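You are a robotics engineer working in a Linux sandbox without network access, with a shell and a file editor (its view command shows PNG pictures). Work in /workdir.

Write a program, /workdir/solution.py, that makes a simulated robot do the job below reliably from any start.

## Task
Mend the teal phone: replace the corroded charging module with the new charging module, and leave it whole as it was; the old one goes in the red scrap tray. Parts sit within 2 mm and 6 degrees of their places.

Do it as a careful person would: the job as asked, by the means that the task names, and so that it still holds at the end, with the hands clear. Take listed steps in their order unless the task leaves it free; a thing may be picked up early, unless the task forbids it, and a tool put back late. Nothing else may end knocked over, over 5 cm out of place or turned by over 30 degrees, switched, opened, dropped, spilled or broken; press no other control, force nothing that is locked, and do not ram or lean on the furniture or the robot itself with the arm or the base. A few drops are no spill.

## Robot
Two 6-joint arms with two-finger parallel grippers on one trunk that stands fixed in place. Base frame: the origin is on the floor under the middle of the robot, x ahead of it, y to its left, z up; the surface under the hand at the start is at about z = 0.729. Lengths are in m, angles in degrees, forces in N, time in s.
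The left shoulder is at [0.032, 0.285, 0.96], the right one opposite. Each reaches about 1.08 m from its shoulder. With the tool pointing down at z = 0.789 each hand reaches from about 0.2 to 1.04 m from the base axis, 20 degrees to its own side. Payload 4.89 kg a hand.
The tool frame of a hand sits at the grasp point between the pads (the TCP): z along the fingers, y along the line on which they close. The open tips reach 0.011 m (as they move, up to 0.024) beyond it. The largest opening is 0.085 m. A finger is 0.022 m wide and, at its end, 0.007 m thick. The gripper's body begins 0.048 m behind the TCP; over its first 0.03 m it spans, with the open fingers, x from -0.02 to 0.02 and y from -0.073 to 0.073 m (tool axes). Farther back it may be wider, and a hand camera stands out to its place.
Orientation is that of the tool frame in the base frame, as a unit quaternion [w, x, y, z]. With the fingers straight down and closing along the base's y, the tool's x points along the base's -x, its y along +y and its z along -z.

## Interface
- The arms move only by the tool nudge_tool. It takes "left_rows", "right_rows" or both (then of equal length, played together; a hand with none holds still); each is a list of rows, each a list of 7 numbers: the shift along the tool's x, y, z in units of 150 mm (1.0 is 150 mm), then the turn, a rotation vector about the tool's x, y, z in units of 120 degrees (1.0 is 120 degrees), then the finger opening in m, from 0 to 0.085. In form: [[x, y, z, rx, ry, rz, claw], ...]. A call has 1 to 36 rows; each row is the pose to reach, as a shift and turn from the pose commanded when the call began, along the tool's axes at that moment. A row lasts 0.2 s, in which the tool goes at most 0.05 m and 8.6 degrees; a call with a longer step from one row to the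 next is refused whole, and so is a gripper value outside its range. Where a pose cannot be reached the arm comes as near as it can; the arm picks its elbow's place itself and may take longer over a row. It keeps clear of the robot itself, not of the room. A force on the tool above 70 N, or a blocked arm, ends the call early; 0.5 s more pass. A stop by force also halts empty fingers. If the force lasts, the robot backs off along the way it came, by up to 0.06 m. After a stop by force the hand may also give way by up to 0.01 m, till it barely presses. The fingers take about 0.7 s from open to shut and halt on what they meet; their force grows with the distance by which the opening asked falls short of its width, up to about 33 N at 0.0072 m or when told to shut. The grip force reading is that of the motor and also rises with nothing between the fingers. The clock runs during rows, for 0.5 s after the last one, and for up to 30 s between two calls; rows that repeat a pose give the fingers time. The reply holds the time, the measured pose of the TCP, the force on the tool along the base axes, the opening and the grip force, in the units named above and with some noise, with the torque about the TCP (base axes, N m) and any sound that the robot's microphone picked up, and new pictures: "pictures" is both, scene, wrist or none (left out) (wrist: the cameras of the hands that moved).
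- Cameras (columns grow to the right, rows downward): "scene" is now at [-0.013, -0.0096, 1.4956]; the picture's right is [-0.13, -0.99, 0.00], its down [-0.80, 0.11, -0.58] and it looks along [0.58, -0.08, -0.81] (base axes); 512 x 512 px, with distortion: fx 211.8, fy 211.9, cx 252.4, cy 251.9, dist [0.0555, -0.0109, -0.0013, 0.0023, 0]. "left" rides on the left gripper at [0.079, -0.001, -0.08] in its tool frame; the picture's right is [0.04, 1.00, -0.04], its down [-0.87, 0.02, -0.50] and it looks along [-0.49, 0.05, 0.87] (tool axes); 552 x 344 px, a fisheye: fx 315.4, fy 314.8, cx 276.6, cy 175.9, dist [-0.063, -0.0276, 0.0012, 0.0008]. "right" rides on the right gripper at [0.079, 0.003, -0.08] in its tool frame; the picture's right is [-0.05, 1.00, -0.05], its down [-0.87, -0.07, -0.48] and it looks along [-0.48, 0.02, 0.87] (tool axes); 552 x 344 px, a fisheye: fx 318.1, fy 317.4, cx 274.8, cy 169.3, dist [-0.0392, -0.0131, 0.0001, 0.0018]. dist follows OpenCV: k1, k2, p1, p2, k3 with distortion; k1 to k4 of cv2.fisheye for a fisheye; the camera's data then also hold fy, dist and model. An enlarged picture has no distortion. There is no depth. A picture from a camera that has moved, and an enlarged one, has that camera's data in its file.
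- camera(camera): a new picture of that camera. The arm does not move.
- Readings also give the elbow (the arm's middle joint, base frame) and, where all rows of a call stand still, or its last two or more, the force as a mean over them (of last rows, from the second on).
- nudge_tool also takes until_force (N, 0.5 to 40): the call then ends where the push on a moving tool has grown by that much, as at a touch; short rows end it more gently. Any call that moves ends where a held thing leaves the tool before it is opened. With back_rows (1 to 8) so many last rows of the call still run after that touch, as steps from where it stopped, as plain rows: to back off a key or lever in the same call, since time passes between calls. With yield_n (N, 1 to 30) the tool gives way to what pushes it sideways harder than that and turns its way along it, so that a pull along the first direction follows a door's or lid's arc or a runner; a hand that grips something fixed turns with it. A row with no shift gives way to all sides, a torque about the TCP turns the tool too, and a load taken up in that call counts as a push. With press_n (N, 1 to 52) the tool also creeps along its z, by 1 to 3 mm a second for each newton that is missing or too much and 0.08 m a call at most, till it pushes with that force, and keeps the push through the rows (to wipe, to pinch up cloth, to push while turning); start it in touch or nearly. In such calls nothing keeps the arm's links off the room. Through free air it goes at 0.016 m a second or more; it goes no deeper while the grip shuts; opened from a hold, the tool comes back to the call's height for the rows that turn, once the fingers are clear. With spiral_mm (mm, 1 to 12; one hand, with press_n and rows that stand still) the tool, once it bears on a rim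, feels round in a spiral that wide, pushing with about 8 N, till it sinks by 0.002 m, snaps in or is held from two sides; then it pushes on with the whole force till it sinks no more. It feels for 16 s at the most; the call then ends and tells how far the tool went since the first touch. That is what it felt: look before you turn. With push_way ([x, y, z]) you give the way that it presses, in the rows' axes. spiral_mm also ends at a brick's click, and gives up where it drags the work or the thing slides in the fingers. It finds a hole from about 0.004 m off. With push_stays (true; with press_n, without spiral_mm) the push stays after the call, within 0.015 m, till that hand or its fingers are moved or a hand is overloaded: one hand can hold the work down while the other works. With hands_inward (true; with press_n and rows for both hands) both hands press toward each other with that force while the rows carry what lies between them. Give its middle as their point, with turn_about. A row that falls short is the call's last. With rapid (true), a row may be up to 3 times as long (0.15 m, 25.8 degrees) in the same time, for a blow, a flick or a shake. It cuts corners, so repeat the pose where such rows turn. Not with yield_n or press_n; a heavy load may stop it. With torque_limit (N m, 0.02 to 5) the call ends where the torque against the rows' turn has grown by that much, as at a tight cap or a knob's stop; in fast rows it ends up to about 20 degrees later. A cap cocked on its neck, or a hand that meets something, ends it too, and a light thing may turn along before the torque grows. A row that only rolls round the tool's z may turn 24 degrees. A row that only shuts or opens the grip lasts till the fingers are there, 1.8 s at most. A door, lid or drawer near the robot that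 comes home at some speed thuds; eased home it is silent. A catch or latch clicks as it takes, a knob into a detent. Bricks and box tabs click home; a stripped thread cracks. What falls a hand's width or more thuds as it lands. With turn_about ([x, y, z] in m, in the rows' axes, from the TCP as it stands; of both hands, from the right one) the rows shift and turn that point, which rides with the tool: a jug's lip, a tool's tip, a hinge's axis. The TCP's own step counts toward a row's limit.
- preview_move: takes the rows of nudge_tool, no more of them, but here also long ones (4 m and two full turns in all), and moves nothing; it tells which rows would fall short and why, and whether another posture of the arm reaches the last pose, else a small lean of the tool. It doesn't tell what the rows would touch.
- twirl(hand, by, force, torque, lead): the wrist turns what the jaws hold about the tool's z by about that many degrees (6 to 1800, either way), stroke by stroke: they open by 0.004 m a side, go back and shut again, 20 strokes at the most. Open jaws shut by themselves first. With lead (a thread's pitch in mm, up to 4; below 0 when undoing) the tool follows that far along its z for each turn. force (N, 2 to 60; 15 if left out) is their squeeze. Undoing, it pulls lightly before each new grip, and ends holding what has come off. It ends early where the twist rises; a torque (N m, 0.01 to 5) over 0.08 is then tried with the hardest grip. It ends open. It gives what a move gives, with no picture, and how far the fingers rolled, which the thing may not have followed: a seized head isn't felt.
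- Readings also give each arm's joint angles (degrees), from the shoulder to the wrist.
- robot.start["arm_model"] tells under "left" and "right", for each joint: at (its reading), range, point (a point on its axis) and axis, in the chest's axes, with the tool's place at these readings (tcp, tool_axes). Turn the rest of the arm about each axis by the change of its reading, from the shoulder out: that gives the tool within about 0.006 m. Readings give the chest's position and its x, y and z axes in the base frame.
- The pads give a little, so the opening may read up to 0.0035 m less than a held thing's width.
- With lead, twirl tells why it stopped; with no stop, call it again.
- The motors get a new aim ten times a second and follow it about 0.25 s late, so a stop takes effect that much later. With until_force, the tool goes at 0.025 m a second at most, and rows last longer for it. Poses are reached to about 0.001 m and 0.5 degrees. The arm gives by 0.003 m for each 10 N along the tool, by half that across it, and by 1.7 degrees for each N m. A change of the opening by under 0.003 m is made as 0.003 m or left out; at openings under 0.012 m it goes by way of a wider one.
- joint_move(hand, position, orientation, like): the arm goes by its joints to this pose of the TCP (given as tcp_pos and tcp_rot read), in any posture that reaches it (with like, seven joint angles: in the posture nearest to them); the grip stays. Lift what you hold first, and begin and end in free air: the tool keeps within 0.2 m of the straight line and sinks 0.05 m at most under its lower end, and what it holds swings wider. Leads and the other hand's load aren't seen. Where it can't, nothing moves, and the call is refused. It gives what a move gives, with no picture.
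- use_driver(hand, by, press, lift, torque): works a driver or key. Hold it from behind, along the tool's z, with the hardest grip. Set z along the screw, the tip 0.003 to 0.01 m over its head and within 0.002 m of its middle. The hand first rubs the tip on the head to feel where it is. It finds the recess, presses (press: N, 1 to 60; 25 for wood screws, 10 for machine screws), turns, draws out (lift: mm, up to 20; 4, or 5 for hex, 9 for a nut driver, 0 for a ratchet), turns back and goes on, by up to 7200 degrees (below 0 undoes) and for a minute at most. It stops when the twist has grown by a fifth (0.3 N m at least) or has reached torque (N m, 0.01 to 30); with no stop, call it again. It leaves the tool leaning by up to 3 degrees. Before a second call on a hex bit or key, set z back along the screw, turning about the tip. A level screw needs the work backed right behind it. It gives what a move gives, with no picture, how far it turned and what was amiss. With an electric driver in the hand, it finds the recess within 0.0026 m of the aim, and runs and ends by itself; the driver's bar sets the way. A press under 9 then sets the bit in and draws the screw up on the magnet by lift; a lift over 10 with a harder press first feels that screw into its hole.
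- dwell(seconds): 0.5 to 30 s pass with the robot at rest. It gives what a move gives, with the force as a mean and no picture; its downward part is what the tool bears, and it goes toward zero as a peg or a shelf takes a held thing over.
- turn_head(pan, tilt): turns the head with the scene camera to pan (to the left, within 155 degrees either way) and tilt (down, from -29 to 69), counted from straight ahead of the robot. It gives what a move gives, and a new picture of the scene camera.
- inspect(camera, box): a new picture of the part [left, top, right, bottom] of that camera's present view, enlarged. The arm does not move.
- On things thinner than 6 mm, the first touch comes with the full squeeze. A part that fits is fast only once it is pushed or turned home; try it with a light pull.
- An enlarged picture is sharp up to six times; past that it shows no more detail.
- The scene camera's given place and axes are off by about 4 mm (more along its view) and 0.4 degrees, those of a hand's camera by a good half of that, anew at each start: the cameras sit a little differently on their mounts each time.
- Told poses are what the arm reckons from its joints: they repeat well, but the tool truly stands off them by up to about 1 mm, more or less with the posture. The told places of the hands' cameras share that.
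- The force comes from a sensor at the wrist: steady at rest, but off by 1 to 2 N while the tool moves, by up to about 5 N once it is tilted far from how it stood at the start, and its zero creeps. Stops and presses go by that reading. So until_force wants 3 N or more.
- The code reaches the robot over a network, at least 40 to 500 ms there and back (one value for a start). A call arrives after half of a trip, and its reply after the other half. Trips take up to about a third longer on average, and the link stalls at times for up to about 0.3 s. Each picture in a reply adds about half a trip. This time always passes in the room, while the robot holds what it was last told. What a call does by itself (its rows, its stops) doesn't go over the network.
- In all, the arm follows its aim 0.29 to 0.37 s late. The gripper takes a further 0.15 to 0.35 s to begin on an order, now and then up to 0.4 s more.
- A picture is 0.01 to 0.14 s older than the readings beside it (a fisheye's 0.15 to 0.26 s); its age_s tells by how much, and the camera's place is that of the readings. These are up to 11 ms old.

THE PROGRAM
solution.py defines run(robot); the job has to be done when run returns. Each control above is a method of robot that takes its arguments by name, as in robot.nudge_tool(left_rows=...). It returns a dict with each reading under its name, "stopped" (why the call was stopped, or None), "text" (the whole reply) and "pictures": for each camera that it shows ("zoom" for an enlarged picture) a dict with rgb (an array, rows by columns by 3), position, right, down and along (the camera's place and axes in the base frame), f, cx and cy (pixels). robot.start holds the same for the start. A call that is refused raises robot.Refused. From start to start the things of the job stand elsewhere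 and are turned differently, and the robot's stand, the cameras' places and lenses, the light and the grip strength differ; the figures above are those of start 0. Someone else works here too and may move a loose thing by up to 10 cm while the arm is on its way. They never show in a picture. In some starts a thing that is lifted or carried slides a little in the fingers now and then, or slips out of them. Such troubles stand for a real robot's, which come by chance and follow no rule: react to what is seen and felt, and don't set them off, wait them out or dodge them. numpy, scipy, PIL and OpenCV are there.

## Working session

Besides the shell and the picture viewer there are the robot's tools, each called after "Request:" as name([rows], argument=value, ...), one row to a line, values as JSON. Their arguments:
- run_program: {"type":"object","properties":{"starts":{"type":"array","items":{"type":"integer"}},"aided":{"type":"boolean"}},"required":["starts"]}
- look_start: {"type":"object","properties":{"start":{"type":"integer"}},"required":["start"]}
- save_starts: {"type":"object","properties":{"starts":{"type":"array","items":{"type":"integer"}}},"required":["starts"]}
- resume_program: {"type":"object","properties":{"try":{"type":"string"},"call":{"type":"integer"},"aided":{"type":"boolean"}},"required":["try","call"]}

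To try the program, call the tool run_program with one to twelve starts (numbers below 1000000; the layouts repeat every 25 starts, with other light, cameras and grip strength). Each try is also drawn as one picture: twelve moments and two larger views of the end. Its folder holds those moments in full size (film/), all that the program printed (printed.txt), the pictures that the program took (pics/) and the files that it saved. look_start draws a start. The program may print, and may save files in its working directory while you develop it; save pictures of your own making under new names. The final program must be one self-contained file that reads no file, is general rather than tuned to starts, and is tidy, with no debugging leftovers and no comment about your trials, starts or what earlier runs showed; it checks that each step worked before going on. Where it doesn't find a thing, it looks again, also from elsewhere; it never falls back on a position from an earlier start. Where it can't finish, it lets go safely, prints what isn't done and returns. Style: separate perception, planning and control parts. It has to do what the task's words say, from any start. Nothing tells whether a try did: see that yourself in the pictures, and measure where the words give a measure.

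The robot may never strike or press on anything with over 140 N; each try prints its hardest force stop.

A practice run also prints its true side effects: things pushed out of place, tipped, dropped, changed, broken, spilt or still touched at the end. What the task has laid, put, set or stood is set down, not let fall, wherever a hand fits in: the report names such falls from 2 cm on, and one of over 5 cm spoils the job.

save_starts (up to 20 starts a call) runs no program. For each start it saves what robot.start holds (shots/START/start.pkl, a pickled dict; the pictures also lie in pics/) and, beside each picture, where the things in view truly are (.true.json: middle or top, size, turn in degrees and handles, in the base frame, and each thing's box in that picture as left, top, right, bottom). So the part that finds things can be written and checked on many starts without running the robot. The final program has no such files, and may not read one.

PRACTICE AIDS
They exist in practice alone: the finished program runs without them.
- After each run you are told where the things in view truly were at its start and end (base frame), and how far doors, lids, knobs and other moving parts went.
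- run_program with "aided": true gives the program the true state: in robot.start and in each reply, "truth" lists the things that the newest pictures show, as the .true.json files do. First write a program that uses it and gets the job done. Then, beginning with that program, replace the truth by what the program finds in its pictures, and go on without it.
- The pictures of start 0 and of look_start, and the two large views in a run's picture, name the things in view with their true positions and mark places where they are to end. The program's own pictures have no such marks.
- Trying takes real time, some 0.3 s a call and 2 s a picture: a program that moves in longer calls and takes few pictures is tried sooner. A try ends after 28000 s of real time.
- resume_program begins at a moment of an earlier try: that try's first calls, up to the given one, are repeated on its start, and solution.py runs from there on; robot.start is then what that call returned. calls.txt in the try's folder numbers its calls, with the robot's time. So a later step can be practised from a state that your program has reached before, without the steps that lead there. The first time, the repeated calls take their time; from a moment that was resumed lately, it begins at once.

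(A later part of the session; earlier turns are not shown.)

Request:
run_program(starts=[213,112,114,136,137,139,154,156,157,158])

```text
start 213: the program ran to its end; ended at 595 s after 311 calls; force stops 0; side effects: none; picture: runs/051_start213/film.png
truly, at the start (base frame, m): phone body middle [0.868, 0.13, 0.754], turned -94.0 degrees; charging module middle [0.846, -0.008, 0.743], turned -85.0 degrees; teal back cover middle [0.868, 0.13, 0.757], turned -94.0 degrees; scrap top [0.926, -0.091, 0.737], turned -103.0 degrees
truly, at the end (base frame, m): phone body middle [0.868, 0.13, 0.754], turned -94.0 degrees; charging module middle [0.824, 0.133, 0.755], turned -94.0 degrees; teal back cover middle [0.868, 0.13, 0.757], turned -94.0 degrees; corroded charging module middle [0.933, -0.094, 0.739], turned -60.0 degrees; scrap top [0.926, -0.091, 0.737], turned -103.0 degrees
The phone is mended and the corroded module lies in the scrap tray.

start 112: the program ran to its end; ended at 536 s after 299 calls; force stops 0; side effects: none; picture: runs/051_start112/film.png
truly, at the start (base frame, m): phone body middle [0.63, 0.115, 0.756], turned -79.0 degrees; charging module middle [0.578, -0.009, 0.742], turned -90.0 degrees; teal back cover middle [0.63, 0.115, 0.759], turned -79.0 degrees; scrap top [0.662, -0.089, 0.736], turned -91.0 degrees; port repair leaflet middle [0.9, 0.142, 0.857], turned -87.0 degrees; port repair parts board middle [0.635, 0.124, 0.732], turned -86.0 degrees; phone holder middle [0.63, 0.115, 0.742], turned -79.0 degrees; red scrap tray middle [0.662, -0.089, 0.742], turned -91.0 degrees
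truly, at the end (base frame, m): phone body middle [0.63, 0.116, 0.756], turned -80.0 degrees; charging module middle [0.583, 0.107, 0.756], turned -80.0 degrees; teal back cover middle [0.63, 0.116, 0.759], turned -80.0 degrees; corroded charging module middle [0.659, -0.094, 0.739], turned 180.0 degrees; scrap top [0.663, -0.089, 0.736], turned -91.0 degrees
The phone is mended and the corroded module lies in the scrap tray.

start 114: the program ran to its end; ended at 566 s after 299 calls; force stops 0; side effects: none; picture: runs/051_start114/film.png
truly, at the start (base frame, m): phone body middle [0.676, 0.157, 0.767], turned -66.0 degrees; charging module middle [0.635, 0.001, 0.755], turned -93.0 degrees; teal back cover middle [0.676, 0.157, 0.771], turned -66.0 degrees; scrap top [0.731, -0.085, 0.75], turned 154.0 degrees; phone holder middle [0.676, 0.157, 0.755], turned -66.0 degrees; red scrap tray middle [0.731, -0.085, 0.756], turned 154.0 degrees; port repair parts board middle [0.688, 0.138, 0.746], turned -83.0 degrees
truly, at the end (base frame, m): phone body middle [0.676, 0.157, 0.767], turned -66.0 degrees; charging module middle [0.635, 0.139, 0.768], turned -66.0 degrees; teal back cover middle [0.676, 0.157, 0.771], turned -66.0 degrees; corroded charging module middle [0.735, -0.089, 0.752], turned -115.0 degrees; scrap top [0.731, -0.085, 0.75], turned 154.0 degrees
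The phone is mended and the corroded module lies in the scrap tray.

start 136: the program ran to its end; ended at 584 s after 300 calls; force stops 0; side effects: none; picture: runs/051_start136/film.png
truly, at the start (base frame, m): phone body middle [0.789, 0.096, 0.759], turned -104.0 degrees; charging module middle [0.758, -0.031, 0.746], turned -92.0 degrees; teal back cover middle [0.789, 0.096, 0.762], turned -104.0 degrees; scrap top [0.853, -0.117, 0.741], turned 21.0 degrees; red scrap tray middle [0.853, -0.117, 0.747], turned 21.0 degrees; phone holder middle [0.789, 0.096, 0.746], turned -104.0 degrees; port repair parts board middle [0.822, 0.098, 0.737], turned -89.0 degrees
truly, at the end (base frame, m): phone body middle [0.789, 0.096, 0.759], turned -104.0 degrees; charging module middle [0.746, 0.107, 0.759], turned -104.0 degrees; teal back cover middle [0.789, 0.096, 0.762], turned -104.0 degrees; corroded charging module middle [0.858, -0.113, 0.743], turned -61.0 degrees; scrap top [0.853, -0.117, 0.741], turned 21.0 degrees
The phone is mended and the corroded module lies in the scrap tray.

start 137: the program ran to its end; ended at 691 s after 352 calls; force stops 0; side effects: none; picture: runs/051_start137/film.png
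truly, at the start (base frame, m): phone body middle [0.63, 0.115, 0.756], turned -79.0 degrees; charging module middle [0.578, -0.009, 0.742], turned -90.0 degrees; teal back cover middle [0.63, 0.115, 0.759], turned -79.0 degrees; scrap top [0.662, -0.089, 0.736], turned -91.0 degrees; phone holder middle [0.63, 0.115, 0.742], turned -79.0 degrees; port repair parts board middle [0.635, 0.124, 0.732], turned -86.0 degrees; red scrap tray middle [0.662, -0.089, 0.742], turned -91.0 degrees; port repair leaflet middle [0.9, 0.142, 0.857], turned -87.0 degrees
truly, at the end (base frame, m): phone body middle [0.63, 0.115, 0.756], turned -80.0 degrees; charging module middle [0.584, 0.107, 0.756], turned -80.0 degrees; teal back cover middle [0.63, 0.115, 0.759], turned -80.0 degrees; corroded charging module middle [0.659, -0.096, 0.739], turned -180.0 degrees; scrap top [0.663, -0.089, 0.736], turned -91.0 degrees
Trying again: stopped in row 7 (left hand): the held thing left the tool; the commanded pose is now the measured one
Trying again: stopped in row 5 (left hand): the held thing left the tool; the commanded pose is now the measured one
Trying again: stopped in row 9 (left hand): the held thing left the tool; the commanded pose is now the measured one
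The phone is mended and the corroded module lies in the scrap tray.

start 139: the program ran to its end; ended at 615 s after 327 calls; force stops 0; side effects: none; picture: runs/051_start139/film.png
truly, at the start (base frame, m): phone body middle [0.676, 0.157, 0.767], turned -66.0 degrees; charging module middle [0.635, 0.001, 0.755], turned -93.0 degrees; teal back cover middle [0.676, 0.157, 0.771], turned -66.0 degrees; scrap top [0.73, -0.085, 0.75], turned 154.0 degrees; red scrap tray middle [0.73, -0.085, 0.756], turned 154.0 degrees; phone holder middle [0.676, 0.157, 0.755], turned -66.0 degrees; port repair parts board middle [0.688, 0.138, 0.746], turned -83.0 degrees
truly, at the end (base frame, m): phone body middle [0.676, 0.157, 0.767], turned -66.0 degrees; charging module middle [0.635, 0.139, 0.768], turned -66.0 degrees; teal back cover middle [0.676, 0.157, 0.771], turned -66.0 degrees; corroded charging module middle [0.734, -0.091, 0.752], turned -115.0 degrees; scrap top [0.731, -0.085, 0.75], turned 154.0 degrees
Trying again: stopped in row 4 (left hand): the held thing left the tool; the commanded pose is now the measured one
The phone is mended and the corroded module lies in the scrap tray.

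start 154: the program ran to its end; ended at 566 s after 298 calls; force stops 0; side effects: none; picture: runs/051_start154/film.png
truly, at the start (base frame, m): phone body middle [0.61, 0.043, 0.766], turned -72.0 degrees; charging module middle [0.564, -0.101, 0.753], turned -92.0 degrees; teal back cover middle [0.61, 0.043, 0.769], turned -72.0 degrees; scrap top [0.632, -0.192, 0.747], turned -91.0 degrees; red scrap tray middle [0.632, -0.192, 0.753], turned -91.0 degrees; phone holder middle [0.61, 0.043, 0.753], turned -72.0 degrees; port repair parts board middle [0.629, 0.031, 0.743], turned -92.0 degrees
truly, at the end (base frame, m): phone body middle [0.611, 0.043, 0.766], turned -72.0 degrees; charging module middle [0.566, 0.029, 0.767], turned -72.0 degrees; teal back cover middle [0.611, 0.043, 0.769], turned -72.0 degrees; corroded charging module middle [0.632, -0.195, 0.749], turned 180.0 degrees; scrap top [0.633, -0.192, 0.747], turned -91.0 degrees
The phone is mended and the corroded module lies in the scrap tray.

start 156: the program ran to its end; ended at 572 s after 297 calls; force stops 0; side effects: none; picture: runs/051_start156/film.png
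truly, at the start (base frame, m): phone body middle [0.631, 0.03, 0.758], turned -75.0 degrees; charging module middle [0.607, -0.09, 0.743], turned -102.0 degrees; teal back cover middle [0.631, 0.03, 0.761], turned -75.0 degrees; scrap top [0.697, -0.16, 0.737], turned 32.0 degrees; red scrap tray middle [0.697, -0.16, 0.743], turned 32.0 degrees; phone holder middle [0.631, 0.03, 0.744], turned -75.0 degrees; port repair parts board middle [0.657, 0.043, 0.733], turned -86.0 degrees
truly, at the end (base frame, m): phone body middle [0.631, 0.03, 0.758], turned -75.0 degrees; charging module middle [0.583, 0.017, 0.758], turned -75.0 degrees; teal back cover middle [0.631, 0.03, 0.761], turned -75.0 degrees; corroded charging module middle [0.691, -0.16, 0.739], turned 120.0 degrees; scrap top [0.697, -0.16, 0.737], turned 32.0 degrees
The phone is mended and the corroded module lies in the scrap tray.

start 157: the program ran to its end; ended at 641 s after 353 calls; force stops 0; side effects: none; picture: runs/051_start157/film.png
truly, at the start (base frame, m): phone body middle [0.644, -0.036, 0.755], turned -102.0 degrees; charging module middle [0.589, -0.144, 0.741], turned -93.0 degrees; teal back cover middle [0.644, -0.036, 0.758], turned -102.0 degrees; scrap top [0.641, -0.247, 0.735], turned 4.0 degrees; red scrap tray middle [0.641, -0.247, 0.741], turned 4.0 degrees; phone holder middle [0.644, -0.036, 0.742], turned -102.0 degrees; port repair parts board middle [0.658, -0.02, 0.732], turned -93.0 degrees
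truly, at the end (base frame, m): phone body middle [0.644, -0.036, 0.755], turned -102.0 degrees; charging module middle [0.598, -0.026, 0.756], turned -102.0 degrees; teal back cover middle [0.644, -0.036, 0.758], turned -102.0 degrees; corroded charging module middle [0.637, -0.24, 0.737], turned 90.0 degrees; scrap top [0.642, -0.247, 0.735], turned 4.0 degrees
Trying again: stopped in row 9 (right hand): the held thing left the tool; the commanded pose is now the measured one
Trying again: the corroded module has shifted in the fingers
Trying again: stopped in row 8 (right hand): the held thing left the tool; the commanded pose is now the measured one
The phone is mended and the corroded module lies in the scrap tray.

start 158: the program ran to its end; ended at 637 s after 331 calls; force stops 0; side effects: none; picture: runs/051_start158/film.png
truly, at the start (base frame, m): phone body middle [0.675, -0.054, 0.754], turned -76.0 degrees; charging module middle [0.599, -0.167, 0.741], turned -89.0 degrees; teal back cover middle [0.675, -0.054, 0.758], turned -76.0 degrees; scrap top [0.688, -0.27, 0.735], turned 99.0 degrees; red scrap tray middle [0.688, -0.27, 0.741], turned 99.0 degrees; port repair parts board middle [0.671, -0.04, 0.731], turned -93.0 degrees; phone holder middle [0.675, -0.054, 0.741], turned -76.0 degrees
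truly, at the end (base frame, m): phone body middle [0.675, -0.054, 0.754], turned -76.0 degrees; charging module middle [0.63, -0.065, 0.755], turned -76.0 degrees; teal back cover middle [0.675, -0.054, 0.758], turned -76.0 degrees; corroded charging module middle [0.686, -0.276, 0.737], turned -180.0 degrees; scrap top [0.688, -0.27, 0.735], turned 99.0 degrees
Trying again: the fingers do not get down beside the back cover
The phone is mended and the corroded module lies in the scrap tray.
```

```bash
cd /workdir && ls && ls runs | tail -15
```

```text
build.sh
dev
mont.py
old
pics
runs
shots
solution.py
src
start0
tmp
049_start176
049_start177
049_start188
049_start87
050_start188
051_start112
051_start114
051_start136
051_start137
051_start139
051_start154
051_start156
051_start157
051_start158
051_start213
```

```bash
cd /workdir && cat src/1_model.py src/2_perception.py
```

```text
"""Mend the teal phone: swap its corroded charging module for the new one.

The hand that has to stretch less takes the phone apart from the top (cover, battery, speaker, link strip), lays the
parts on the bench mat, puts the corroded module in the scrap tray and builds the phone up again round the new one.
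Every part is looked at before it is taken and after it is seated, and is pressed till it snaps. One that has been
moved or has slipped is searched for, raked into the open if need be, and turned face up with the other hand's help.

Sections: geometry, what the things look like, perception, planning, control, the job.
Poses are 4 x 4 matrices in metres. A part's frame lies in the middle of its top face with z up; once the part
is fitted, x points to the phone's camera end. The phone's frame lies amid the holder's four screw heads.
"""
from collections import Counter
from contextlib import contextmanager, nullcontext, suppress
from dataclasses import dataclass, field, replace
from itertools import product

import cv2
import numpy as np
from scipy import fft
from scipy.optimize import least_squares
from scipy.spatial.transform import Rotation

MM = 1e-3


class Setback(Exception):
    """A step went wrong in a way that another attempt may put right."""


class Stray(Setback):
    """A part shows at a place but lies on neither face."""

    def __init__(self, part, place):
        super().__init__(f"the {part.name} does not lie flat")
        self.place = place


def ask(robot, control, **arguments):
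    """Call one of the robot's controls; a refusal counts as a setback."""
    try:
        return getattr(robot, control)(**arguments)
    except robot.Refused as refusal:
        raise Setback(f"{control} was refused: {refusal}") from refusal


# ======================================================================================================
# Geometry
# ======================================================================================================

inv = np.linalg.inv


def pose(position=(0, 0, 0), yaw=0.0, pitch=0.0, roll=0.0):
    matrix = np.eye(4)
    matrix[:3, :3] = Rotation.from_euler("ZYX", [yaw, pitch, roll], degrees=True).as_matrix()
    matrix[:3, 3] = position
    return matrix


def twist(vector):
    """The pose of a shift (first three numbers) and a rotation vector (last three)."""
    matrix = np.eye(4)
    matrix[:3, :3] = Rotation.from_rotvec(vector[3:]).as_matrix()
    matrix[:3, 3] = vector[:3]
    return matrix


def untwist(matrix):
    return np.r_[matrix[:3, 3], Rotation.from_matrix(matrix[:3, :3]).as_rotvec()]


def apply(matrix, points):
    return np.asarray(points, float) @ matrix[:3, :3].T + matrix[:3, 3]


def shifted(matrix, by):
    return pose(by) @ matrix


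def raised(matrix, by):
    return shifted(matrix, (0, 0, by))


def at_height(matrix, z):
    return raised(matrix, z - matrix[2, 3])


def yaw_of(matrix):
    return np.degrees(np.arctan2(matrix[1, 0] - matrix[0, 1], matrix[0, 0] + matrix[1, 1]))


def tilt_of(matrix):
    return np.degrees(np.arccos(np.clip(matrix[2, 2], -1, 1)))


def levelled(matrix):
    return pose(matrix[:3, 3], yaw_of(matrix))


def apart(first, second):
    """Level distance between two poses."""
    return np.linalg.norm(first[:2, 3] - second[:2, 3])


def level_move(before, after):
    """The level turn and shift that best takes some points to others."""
    first, second = ((points - points.mean(0)) @ (1, 1j, 0) for points in (before, after))
    return pose(after.mean(0), np.angle(np.vdot(first, second), deg=True)) @ pose(-before.mean(0))


def wrap(angle):
    return (angle + 180) % 360 - 180


def square(centre, half):
    """Corners of a level square."""
    return np.asarray(centre) + half * np.array([[1, 1, 0], [1, -1, 0], [-1, -1, 0], [-1, 1, 0]])


def outside(points, place, half):
    """How far points lie outside a level rectangle round a pose; negative within it."""
    return (np.abs(apply(inv(levelled(place)), points)[..., :2]) - half).max(-1)


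def blocked(points, eye, boxes):
    """Which points are hidden from the eye by axis-parallel boxes, each a (low corner, high corner)."""
    hidden = np.zeros(points.shape[:-1], bool)
    rays = eye - points + 1e-12
    for low, high in boxes:
        first, second = (low - points) / rays, (high - points) / rays
        enter, leave = np.minimum(first, second).max(-1), np.maximum(first, second).min(-1)
        hidden |= (enter < leave) & (leave > 0) & (enter < 1)
    return hidden


# ======================================================================================================
# What the things look like: millimetres at nominal size; the true size is measured on the holder
# ======================================================================================================

USUAL_SCALE = 0.97

COLOURS = {
    "teal": (35, 115, 120), "blue": (55, 85, 140), "brown": (115, 85, 62), "orange": (205, 122, 42),
    "yellow": (215, 180, 60), "red": (170, 42, 36), "black": (48, 48, 48), "white": (190, 190, 190),
}


@dataclass(frozen=True)
class Block:
    """A box; one without thickness is a print on a face."""
    colour: str
    centre: tuple
    half: tuple
    top: float = 0.0
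    thick: float = 0.0
    radius: float = 0.0             # of the corners, seen from above
    bevel: float = 0.0              # radius of the upper and lower edges
    yaw: float = 0.0
    sides: tuple = (0, 1, 2, 3)     # those that show as an edge: +x, +y, -x, -y


@dataclass(frozen=True)
class Hold:
    """A way to take a part or, without depth, to press on it."""
    width: float                    # between the fingers
    depth: float                    # of the fingertips below the part's top
    at: tuple = (0, 0)
    yaw: float = 0.0
    play: float = 7.0               # how much wider than the part the fingers come down
    tight: bool = False             # the fingers have to find a gap between ribs and go down to its floor
    lean: float = field(default=0.0, compare=False)     # round the line on which the fingers close, to reach farther


@dataclass(frozen=True)
class Part:
    name: str
    blocks: tuple
    seat: tuple                     # x and z of the part's frame in the phone's
    holds: tuple                    # those for which the fingers have room inside the phone
    spare_holds: tuple
    relay: tuple                    # two holds that two hands can have at once, one from each face
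    middle: float = 0.0             # the height at which closed fingers meet it to press it home


def module_blocks(board, port):
    return (Block(board, (0, 0), (11.5, 20.9), thick=4.4, radius=1.2, bevel=0.65),
            Block(port, (-7.5, 0), (3.8, 4.15), top=0.15, sides=(0, 1, 3)),
            Block(board, (16.3, 0), (4.5, 7.25), top=-2.65, thick=1.75, sides=(0, 1, 3)),
            Block("yellow", (16.45, 0), (2.45, 5.3), top=-2.65))


COVER_ENDS = (Hold(62.9, 9.0, (-35, 0)), Hold(62.9, 9.0, (35, 0)))
COVER = Part(
    "back cover",
    (Block("teal", (0, 0), (69.0, 31.4), thick=12.2, radius=7.7, bevel=1.0),
     Block("white", (-23.0, -2.1), (11.65, 18.95), yaw=4.0)),
    seat=(0, 12.7), holds=(Hold(62.9, 9.0),), spare_holds=COVER_ENDS, relay=COVER_ENDS)

BATTERY_SIDES, BATTERY_ENDS = Hold(46.0, 6.0), Hold(58.5, 6.0, yaw=90)
BATTERY = Part(
    "battery",
    (Block("black", (0, 0), (29.25, 23.0), thick=7.6, radius=1.5, bevel=1.15),
     Block("white", (-7.3, 0), (14.75, 18.9)),
     Block("yellow", (20.35, 0), (2.75, 22.05))),
    seat=(-0.9, 10.2), holds=(BATTERY_SIDES,), relay=(BATTERY_SIDES, BATTERY_ENDS),
    spare_holds=(BATTERY_ENDS, replace(BATTERY_SIDES, at=(-20, 0)), replace(BATTERY_ENDS, at=(0, -14)),
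                 replace(BATTERY_SIDES, at=(20, 0)), replace(BATTERY_ENDS, at=(0, 14))))

SPEAKER_ENDS, SPEAKER_SIDES = Hold(53.2, 6.2), Hold(22.4, 5.0, yaw=90)
SPEAKER = Part(
    "speaker box",
    (Block("black", (0, 0), (11.2, 26.5), thick=4.4, radius=1.0, bevel=1.05),
     Block("white", (0, -13.6), (7.4, 9.5), radius=5.4),
     Block("black", (0, -25.0), (10.0, 1.3), top=-4.4, thick=4.8, sides=()),
     Block("black", (0, 25.0), (10.0, 1.3), top=-4.4, thick=4.8, sides=())),
    seat=(-52.8, 10.5), holds=(SPEAKER_ENDS,), relay=(SPEAKER_ENDS, SPEAKER_SIDES),
    spare_holds=tuple(replace(SPEAKER_SIDES, at=(0, y)) for y in (0, -16, 16)))

STRIP_PLUGS = (Hold(14.7, 4.2, (31, 0)), Hold(14.7, 4.2, (-31, 0)))
STRIP = Part(
    "link strip",
    (Block("orange", (0, 0), (30.2, 7.3), top=-6.55, thick=0.9, sides=(1, 3)),
     Block("white", (-34.85, 0), (4.75, 7.35), thick=7.45, bevel=0.5),
     Block("white", (34.85, 0), (4.75, 7.35), thick=7.45, bevel=0.5),
     Block("white", (-34.85, 0), (3.2, 5.8)),
     Block("white", (34.85, 0), (3.2, 5.8))),
    seat=(-0.9, 9.0), holds=(STRIP_PLUGS[0], replace(STRIP_PLUGS[1], at=(-28, 0))), relay=STRIP_PLUGS,
    spare_holds=tuple(Hold(9.5, 5.0, at, yaw=90) for at in product((34.85, -34.85), (5.5, -5.5))), middle=-6.2)

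MODULE_ENDS, MODULE_SIDES = Hold(41.8, 3.4, play=5), Hold(23.0, 2.9, yaw=90, play=4, tight=True)
NEW_MODULE = Part(
    "new module", module_blocks("blue", "white"),
    seat=(-52.8, 5.9), holds=(MODULE_ENDS, MODULE_SIDES), relay=(MODULE_ENDS, Hold(32.0, 3.8, (4.5, 0), yaw=90)),
    spare_holds=tuple(Hold(23.0, 3.6, (0, y), yaw=90) for y in (-19, 19)))
OLD_MODULE = replace(NEW_MODULE, name="corroded module", blocks=module_blocks("brown", "brown"),
                     holds=(MODULE_SIDES, replace(MODULE_ENDS, play=3)))

STACK = (STRIP, SPEAKER, BATTERY, COVER)       # what lies over the module, in the order of fitting


def overturned(part):
    """A part that has rolled onto its face, as a part of its own."""
    height = max(block.thick - block.top for block in part.blocks)
    blocks = tuple(replace(block, top=block.thick - block.top - height) for block in part.blocks if block.thick)
    holds = tuple(replace(hold, depth=0.8 * height) for hold in part.relay)
    return Part(f"overturned {part.name}", blocks, part.seat, holds, spare_holds=(), relay=holds)


UNDERSIDES = {part: overturned(part) for part in (*STACK, OLD_MODULE, NEW_MODULE)}
OTHER_SIDE = {**UNDERSIDES, **{underside: part for part, underside in UNDERSIDES.items()}}

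SCREWS = np.array([(x * 80.5, y * 25.1, 0) for x in (-1, 1) for y in (-1, 1)])
SCREW_RADIUS = 3.2
HOLDER_PLATE = Block("white", (0, 0), (100.3, 57.5), top=-4.2, thick=16.8, radius=6.0)
CLOSED_PHONE = (
    HOLDER_PLATE,
    Block("black", (-80.4, 0), (10.8, 35.4), thick=4.0),
    Block("black", (80.4, 0), (10.8, 35.4), thick=4.0),
    *(replace(block, top=COVER.seat[1]) for block in COVER.blocks),
)
PHONE_HALF = (91.2, 35.4)   # with its clamps
BOARD_LEVEL = -21.0         # parts board and bench mat, in the phone's frame
MAT_LEVEL = -28.4
TRAY_HALF = (50.0, 40.0)
TRAY_FLOOR = 4.0            # above the board
TRAY_HEIGHT = 20.0
PROUD = 1.2                 # a part that lies in its seat stands so much higher till it is pressed home


class Shape:
    """Blocks at their true size, as outline points with normals and as coloured points on the top faces."""

    def __init__(self, blocks, scale=1.0):
        unit = scale * MM
        size = max(np.hypot(*np.add(np.abs(block.centre), block.half)) for block in blocks)
        outline = [(owner, *spot) for owner, block in enumerate(blocks) for spot in self._outline(block, size / 16)]
        self.owners, points, self.normals = map(np.array, zip(*outline))
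        self.points = points * unit
        self.radius, self.half = size * unit, np.abs(self.points[:, :2]).max(0)
        self.height = max(block.thick - block.top for block in blocks) * unit
        self.thick, self.bevel = np.array([(block.thick, block.bevel) for block in blocks])[self.owners].T * unit
        self.solids = [self._core(block) * unit for block in blocks if block.thick]
        self.faces = [(block.colour, self._face(block, blocks[i + 1:]) * unit) for i, block in enumerate(blocks)]

    @staticmethod
    def _frame(block):
        return pose((*block.centre, block.top), block.yaw)

    @staticmethod
    def _core(block):
        half = np.subtract(block.half, 0.1 + 0.3 * max(block.radius, block.bevel))
        skin = 0.1 + 0.3 * block.bevel
        return np.array([[*(block.centre - half), block.top - block.thick + skin],
                         [*(block.centre + half), block.top - skin]])

    @classmethod
    def _outline(cls, block, spacing):
        for side in block.sides:
            frame = cls._frame(block) @ pose(yaw=90 * side)
            out, along = block.half[::-1] if side % 2 else block.half
            straight = along - max(block.radius, 1.0)
            spots = [(out, y, 1, 0) for y in np.linspace(-straight, straight, max(3, round(2 * straight / spacing)))]
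            if block.radius > 2:
                spots += [(out + block.radius * (np.cos(a) - 1), along + block.radius * (np.sin(a) - 1),
                           np.cos(a), np.sin(a)) for a in np.radians([18, 36, 54, 72])]
            for x, y, *normal in spots:
                yield apply(frame, (x, y, 0)), frame[:3, :2] @ normal

    @classmethod
    def _face(cls, block, above):
        steps = np.linspace(-0.85, 0.85, 9)
        points = apply(cls._frame(block), [(x * block.half[0], y * block.half[1], 0) for x in steps for y in steps])
        for other in above:
            bare = (np.abs(apply(inv(cls._frame(other)), points)[:, :2]) > np.add(other.half, 1.0)).any(1)
            points = points[bare] if bare.any() else points
        return points

    def surround(self, margin):
        """Points round the shape, about a margin outside it."""
        return self.points + margin * self.normals

    def outline_from(self, eye):
        """The outline points for an eye in the shape's frame, which of them it sees and which lie at a wall's foot."""
        sight = eye - self.points
        lean = np.arctan2((sight * self.normals).sum(1), sight[:, 2])
        foot = (lean > 0) & (self.thick > 0)
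        drop = np.where(foot, self.thick - self.bevel, self.bevel) + self.bevel * np.sin(lean)
        points = self.points - self.normals * (self.bevel * (1 - np.cos(lean)))[:, None] - np.outer(drop, (0, 0, 1))
        return points, ~blocked(points, eye, self.solids), foot


MAX_OPENING = 0.085
FINGER_WIDTH = 0.022


def finger_reach(opening):
    """How far the fingertips stand beyond the grasp point; the linkage pushes them out as it shuts."""
    return np.interp(opening / MM, [0, 8, 15, 25, 35, 45, 55, 65, 75, 85],
                     [24.0, 24.3, 24.3, 23.9, 23.2, 21.8, 20.1, 17.7, 14.6, 11.0]) * MM


def finger_boxes(opening):
    """Boxes round the pads, links and body of a gripper, in the hand's frame."""
    side, tip = opening / 2 / MM, -finger_reach(opening) / MM
    boxes = [((-38, -45, 48), (38, 45, 150))]
    for x, near, far, low, high in ((12, side - 1, side + 9, tip - 1, tip + 40),
                                    (15, side + 5, side + 24, tip + 14, tip + 60),
                                    (21, side + 5, 75, tip + 36, 90)):
< truncated lines 349-448 >
...ets = np.arange(-round(half / step), round(half / step) + 1) * step
        points = np.stack(np.meshgrid(offsets, offsets, [0.0], indexing="ij"), -1)[:, :, 0] + centre
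        return points, self.colours(points)

    def likeness(self, rgb, colour):
        """From 0 to 1, how well colours of this picture pass for a named one, be it paler or deeper."""
        seen, wanted = chroma(rgb), chroma(COLOURS[colour])
        strength = np.clip(seen @ wanted / (wanted @ wanted + 1e-9), 0.6, 1.8)
        miss = np.linalg.norm(seen - strength[..., None] * wanted, axis=-1) / (0.17 + 0.12 * np.linalg.norm(wanted))
        shade = np.log((rgb.mean(-1) + 12) / (self.light + 12))
        darkest, lightest = {"black": (-9, -0.65), "white": (-0.45, 9), "brown": (-1.3, -0.2)}.get(colour, (-1.6, 9))
        return np.exp(-0.5 * (miss ** 2 + ((shade - np.clip(shade, darkest, lightest)) / 0.2) ** 2))

    def colour_match(self, shape, place):
        """How well the picture bears a shape's colours where it would lie."""
        marks = []
        for colour, face in shape.faces:
            points = apply(place, face)
            if (seen := self.shows(points)).any():
                marks.append(self.likeness(self.colours(points[None, seen])[0], colour).mean())
            elif not marks:
                return 0.0
        return np.sqrt(marks[0] * np.mean(marks))


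@dataclass
class Sighting:
    pose: np.ndarray
    score: float


def best(sightings):
    return max(sightings, key=lambda sighting: sighting.score)


def edge_directions(rgb):
    """Edge strength (0 to 1) and doubled edge angle at each pixel, as complex numbers."""
    smooth = cv2.GaussianBlur(np.log(rgb + 25).astype(np.float32), (0, 0), 1.1)
    along_x, along_y = np.gradient(smooth, axis=(0, 1))
    edges = ((along_x + 1j * along_y) ** 2).sum(2)
    return edges / ((along_x ** 2 + along_y ** 2).sum(2) + 0.04 ** 2)


def search(view, shape, centre, half, yaws=range(-180, 180, 5)):
    """The likeliest level pose of a shape within a square of a picture, by its outline and its colours."""
    step = shape.radius / 32
    margin = 44
    grid, rgb = view.plan(centre, half + margin * step, step)
    edges = edge_directions(rgb) * view.shows(grid)
    size = [fft.next_fast_len(n) for n in edges.shape]
    spectrum = fft.fft2(edges.astype(np.complex64), size)
    candidates = []
    for yaw in yaws:
        place = pose(centre, yaw)
        points, seen, _ = shape.outline_from(apply(inv(place), view.eye))
        flat = view.slide(apply(place, points[seen]), centre[2]) - centre
        cells = np.round(flat[:, :2] / step).astype(int) % size
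        normals = shape.normals[seen] @ place[:3, :3].T
        template = np.zeros(size, np.complex64)
        np.add.at(template, tuple(cells.T), (normals[:, 0] + 1j * normals[:, 1]) ** 2 / len(normals))
        scores = fft.ifft2(spectrum * fft.fft2(template).conj()).real
        scores = scores[margin:len(grid) - margin, margin:len(grid) - margin]
        for _ in range(4):
            row, column = np.unravel_index(scores.argmax(), scores.shape)
            candidates.append((scores[row, column], grid[row + margin, column + margin], yaw))
            scores[max(row - 8, 0):row + 9, max(column - 8, 0):column + 9] = 0
    found = Sighting(pose(centre), 0.0)
    for outline_score, position, yaw in sorted(candidates, key=lambda candidate: -candidate[0]):
        if outline_score <= found.score:
            break
        place = pose(position, yaw)
        found = best([found, Sighting(place, outline_score * view.colour_match(shape, place))])
    return found


def resemblance(first, second):
    """From 0 to 1, how well two colours of one picture pass for the same surface."""
    shade = np.log((first.mean(-1) + 12) / (second.mean(-1) + 12))
    return np.exp(-0.5 * (np.sum((chroma(first) - chroma(second)) ** 2, -1) / 0.18 ** 2 + shade ** 2 / 0.35 ** 2))


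def trace_edges(view, points, normals, along, span, inside):
    """For each point, how far along its normal a face of the inside colour ends, and whether it clearly does."""
    step, flank = 0.7 * view.pixel_size(points.mean(0)), 5
    count = max(4, int(np.ceil(span / step)))
    offsets = np.arange(-count - flank, count + flank + 1) * step
    lines = points[:, None] + normals[:, None] * offsets[:, None]
    profile = np.mean([view.colours(lines + along[:, None] * k * step) for k in (-4, -2, 0, 2, 4)], 0)
    slope = 2 * np.linalg.norm(np.gradient(np.sqrt(profile + 4), axis=1), axis=2)[:, flank:-flank]
    within = resemblance(profile, inside[:, None])
    ends = 0.1 + within[:, :-2 * flank] * (1 - 0.6 * within[:, 2 * flank:])
    offsets = offsets[flank:-flank]
    crest = np.zeros_like(slope, bool)
    crest[:, 1:-1] = (slope[:, 1:-1] > slope[:, :-2]) & (slope[:, 1:-1] >= slope[:, 2:])
    merit = crest * slope ** 2 / (slope ** 2 + 0.5 ** 2) * ends * np.exp(-0.7 * (offsets / offsets[-1]) ** 2)
    peak = np.clip(merit.argmax(1), 1, 2 * count - 1)
    before, top, after = (slope[np.arange(len(points)), peak + k] for k in (-1, 0, 1))
    fraction = np.clip(0.5 * (after - before) / np.maximum(2 * top - before - after, 1e-6), -0.5, 0.5)
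    return offsets[peak] + fraction * step, crest.any(1) & (top > 0.25)


def sight_planes(view, shape, place, span, sunk):
    """Outline points of a shape, each with the plane through the eye and the edge seen near it.

    Also returns how many points were looked for. The wall feet of a sunk shape are taken to be hidden.
    """
    local, seen, foot = shape.outline_from(apply(inv(place), view.eye))
    usable = seen & view.shows(apply(place, local)) & ~(foot & sunk)
    if not usable.any():
        return np.zeros((0, 3)), np.zeros((0, 4)), 0
    faces = np.array([np.median(view.colours(apply(place, face)[None])[0], 0) for _, face in shape.faces])
    walls = view.colours(apply(place, local + np.outer(0.4 * shape.thick, (0, 0, 1)))[None])[0]
    inside = np.where(foot[:, None], walls, faces[shape.owners])[usable]
    points, normals = apply(place, local[usable]), shape.normals[usable] @ place[:3, :3].T
    along = np.cross(normals, place[:3, 2])
    offsets, clear = trace_edges(view, points, normals, along, span, inside)
    planes = np.cross(points + normals * offsets[:, None] - view.eye, along)[clear]
    planes /= np.linalg.norm(planes, axis=1, keepdims=True)
    return local[usable][clear], np.column_stack([planes, planes @ view.eye]), usable.sum()


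def fit(views, shape, guess, freedom, sunk=False, spans=(2.5, 1.5, 0.9, 0.6)):
    """Draw a shape's outline onto the edges in some pictures.

    freedom is how far the guess may be off, in its own frame: three shifts (mm) and three turns (degrees).
    The score is the share of the outline that was found, times the match of the colours.
    """
    unit = np.r_[np.multiply(freedom[:3], MM), np.radians(freedom[3:])]
    change, place = np.zeros(6), guess
    for span in spans:
        anchors, planes, sought = zip(*(sight_planes(view, shape, place, span * MM, sunk) for view in views))
        anchors, planes = np.vstack(anchors), np.vstack(planes)
        if len(anchors) < 15:
            return Sighting(guess, 0.0)
        for _ in range(7):
            miss = ((apply(place, anchors) * planes[:, :3]).sum(1) - planes[:, 3]) / MM
            across = planes[:, :3] @ place[:3, :3]
            slopes = np.column_stack([across, np.cross(anchors, across)]) * unit / MM
            weighted = slopes.T / (1 + (miss / (0.3 * span)) ** 2) / (0.5 * span) ** 2
            change = change - np.linalg.solve(weighted @ slopes + np.eye(6), weighted @ miss + change)
            place = guess @ twist(change * unit)
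    found = np.sum(np.abs(miss) < 0.35) / sum(sought)
    return Sighting(place, found * np.sqrt(max(view.colour_match(shape, place) for view in views)))


def fit_leaning(views, shape, guess, lean=10, sunk=False):
    """Fit a shape that may lean any way."""
    leans = [pose(pitch=pitch * lean, roll=roll * lean) for pitch, roll in ((0, 0), (1, 0), (-1, 0), (0, 1), (0, -1))]
    return best(fit(views, shape, guess @ lean, (6, 6, 10, 10, 10, 6), sunk) for lean in leans)


def recognise(view, shape, near, half, levels):
    """The likeliest pose of a shape that lies within a square round a point, at about one of some heights."""
    starts = [search(view, shape, view.slide(near, z), half).pose for z in levels]
    return fit_leaning([view], shape, best(fit_leaning([view], shape, start, lean=20) for start in starts).pose)


def find_screw(view, near, half):
    """Where a bright screw head on a black clamp shows near a point and at its height, or None."""
    step, radius = 0.25 * MM, SCREW_RADIUS * MM
    grid, rgb = view.plan(near, half + 2 * radius, step)
    reach = round(2 * radius / step)
    disc = (np.hypot(*np.mgrid[-reach:reach + 1, -reach:reach + 1]) * step < radius).astype(np.float32)
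    scores = cv2.matchTemplate(np.log(rgb.mean(2) + 12).astype(np.float32), disc, cv2.TM_CCOEFF_NORMED)
    row, column = np.unravel_index(scores.argmax(), scores.shape)
    if scores[row, column] < 0.7:
        return None
    centre = grid[row + reach, column + reach]
    angles = np.linspace(0, 2 * np.pi, 32, endpoint=False)
    normals = np.column_stack([np.cos(angles), np.sin(angles), 0 * angles])
    terms = np.column_stack([normals[:, :2], np.ones(len(angles))])
    for span in (1.2 * MM, 0.7 * MM):
        rim, head = centre + radius * normals, view.colours([[centre]])[0]
        offsets, clear = trace_edges(view, rim, normals, np.cross(normals, (0, 0, 1)), span, head)
        if not (clear & view.shows(rim)).all():
            return None
        solution = np.linalg.lstsq(terms, offsets, rcond=None)[0]
        centre, radius = centre + (*solution[:2], 0), radius + solution[2]
    return centre if np.std(offsets - terms @ solution) < 0.09 * MM else None


def screw_marks(views, phone, scale):
    """Each screw of the holder that some pictures show, as a (view, screw, pixel)."""
    marks = [(view, screw, find_screw(view, apply(phone, screw * scale * MM), 0.021))
             for view in views for screw in SCREWS]
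    return [(view, screw, view.project(point)) for view, screw, point in marks if point is not None]


def screws_near(view, points):
    """Those of some points near which a picture shows a screw head, and where it shows them."""
    pairs = [(point, find_screw(view, point, 0.012)) for point in points]
    return np.reshape([pair for pair in pairs if pair[1] is not None], (-1, 2, 3)).swapaxes(0, 1)


def survey_holder(marks, guess):
    """The phone's pose and size and the hand camera's true seat, from marks of the screws.

    Also returns the typical miss, in mm.
    """
    unit = np.array([0.02, 0.02, 0.02, 10, 0.05, *[2 * MM] * 3, *np.radians([0.3] * 3)])

    def unpack(values):
        values = values * unit
        return guess @ pose(values[:3], values[3]), USUAL_SCALE + values[4], twist(values[5:])

    def misses(values):
        phone, scale, correction = unpack(values)
        return np.concatenate([(view.project(apply(phone, screw * scale * MM), correction) - pixel)
                               * view.pixel_size(phone[:3, 3]) / MM for view, screw, pixel in marks])

    solution = least_squares(lambda values: np.r_[misses(values) / 0.1, values], np.zeros(len(unit)), loss="soft_l1",
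                             f_scale=2.0).x
    return (*unpack(solution), np.median(np.abs(misses(solution))))


def balance_white(view, phone):
    """Set a camera's colour balance by the bare sides of the grey holder and the board beside it."""
    points = [(x, y, z) for x in range(-60, 61, 10) for y, z in ((-75, -21), (-48, -4), (48, -4), (75, -21))]
    view.camera.balance = np.ones(3)
    rgb = view.colours(apply(phone, np.array(points) * MM)[None])[0] + 1
    view.camera.balance = 1 / np.clip(np.median(rgb / rgb.mean(1, keepdims=True), axis=0), 0.75, 1.3)


def find_tray(view, centre, half):
    """The red tray (x along its length) within a square at half its height."""
    step = 2 * MM
    grid, rgb = view.plan(centre, half, step)
    tint = chroma(rgb)
    red = ((tint[..., 0] > 0.4) & (tint[..., 1] > -0.6 * tint[..., 0])).astype(np.float32)
    red = cv2.morphologyEx(red, cv2.MORPH_CLOSE, np.ones((5, 5), np.uint8))
    seen = view.shows(grid).astype(np.float32)
    offsets = np.stack([*np.mgrid[-40:41, -40:41], np.zeros((81, 81))], -1) * step
    most, found = 0.0, Sighting(pose(centre), 0.0)
    for yaw in range(-90, 90, 5):
        inside = (np.abs(apply(pose(yaw=-yaw), offsets))[..., :2] < np.multiply(TRAY_HALF, MM)).all(2)
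        kernel = cv2.GaussianBlur((inside / inside.sum()).astype(np.float32), (0, 0), 2)
        evidence, share = (cv2.filter2D(layer, -1, kernel, borderType=cv2.BORDER_CONSTANT)
                           for layer in ((1.4 * red - 0.4) * seen, seen))
        peak = np.unravel_index(evidence.argmax(), evidence.shape)
        if evidence[peak] > most:
            most, found = evidence[peak], Sighting(pose(grid[peak], yaw), evidence[peak] / max(share[peak], 0.35))
    return found


def find_newcomer(before, view, colour, centre, half, known):
    """Of the patches that an earlier picture lacks, the one most like a colour (x along its length), or None.

    The known things, each a (pose, half size), are left out.
    """
    step = 1.5 * MM
    grid, rgb = view.plan(centre, half, step)
    earlier = before.colours(grid)
    changed = resemblance(rgb, earlier * np.median(rgb / (earlier + 1), axis=(0, 1))) < 0.4
    changed &= view.shows(grid) & before.shows(grid)
    for place, size in known:
        changed &= outside(view.slide(grid, place[2, 3]), place, size) > 0.012
    count, labels = cv2.connectedComponents(changed.astype(np.uint8))
    likeness, patches = view.likeness(rgb, colour), []
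    for label in range(1, count):
        points, marks = grid[labels == label], likeness[labels == label]
        if len(points) * (step / MM) ** 2 > 100 and (score := np.percentile(marks, 85)) > 0.33:
            length = np.linalg.eigh(np.cov(points[:, :2].T, aweights=marks ** 2))[1][:, 1]
            middle = np.average(points, axis=0, weights=marks ** 2)
            patches.append(Sighting(pose(middle, np.degrees(np.arctan2(length[1], length[0]))), score))
    return best(patches).pose if patches else None


def find_free_mat(view, centre, half):
    """A grid on the bench, and how far each of its points lies from anything that is not bare green mat."""
    step = 3 * MM
    grid, rgb = view.plan(centre, half, step)
    tint = chroma(cv2.GaussianBlur(rgb, (0, 0), 1.0))
    greenness = -tint.sum(2)
    least = max(0.4 * np.percentile(greenness, 75), 0.06)
    green = (greenness > least) & (-tint[..., 0] > least / 2) & (np.abs(edge_directions(rgb)) < 0.8)
    green &= view.shows(grid)
    room = cv2.distanceTransform(np.pad(green, 1).astype(np.uint8), cv2.DIST_L2, 5)[1:-1, 1:-1]
    return grid.reshape(-1, 3), room.ravel() * step
```

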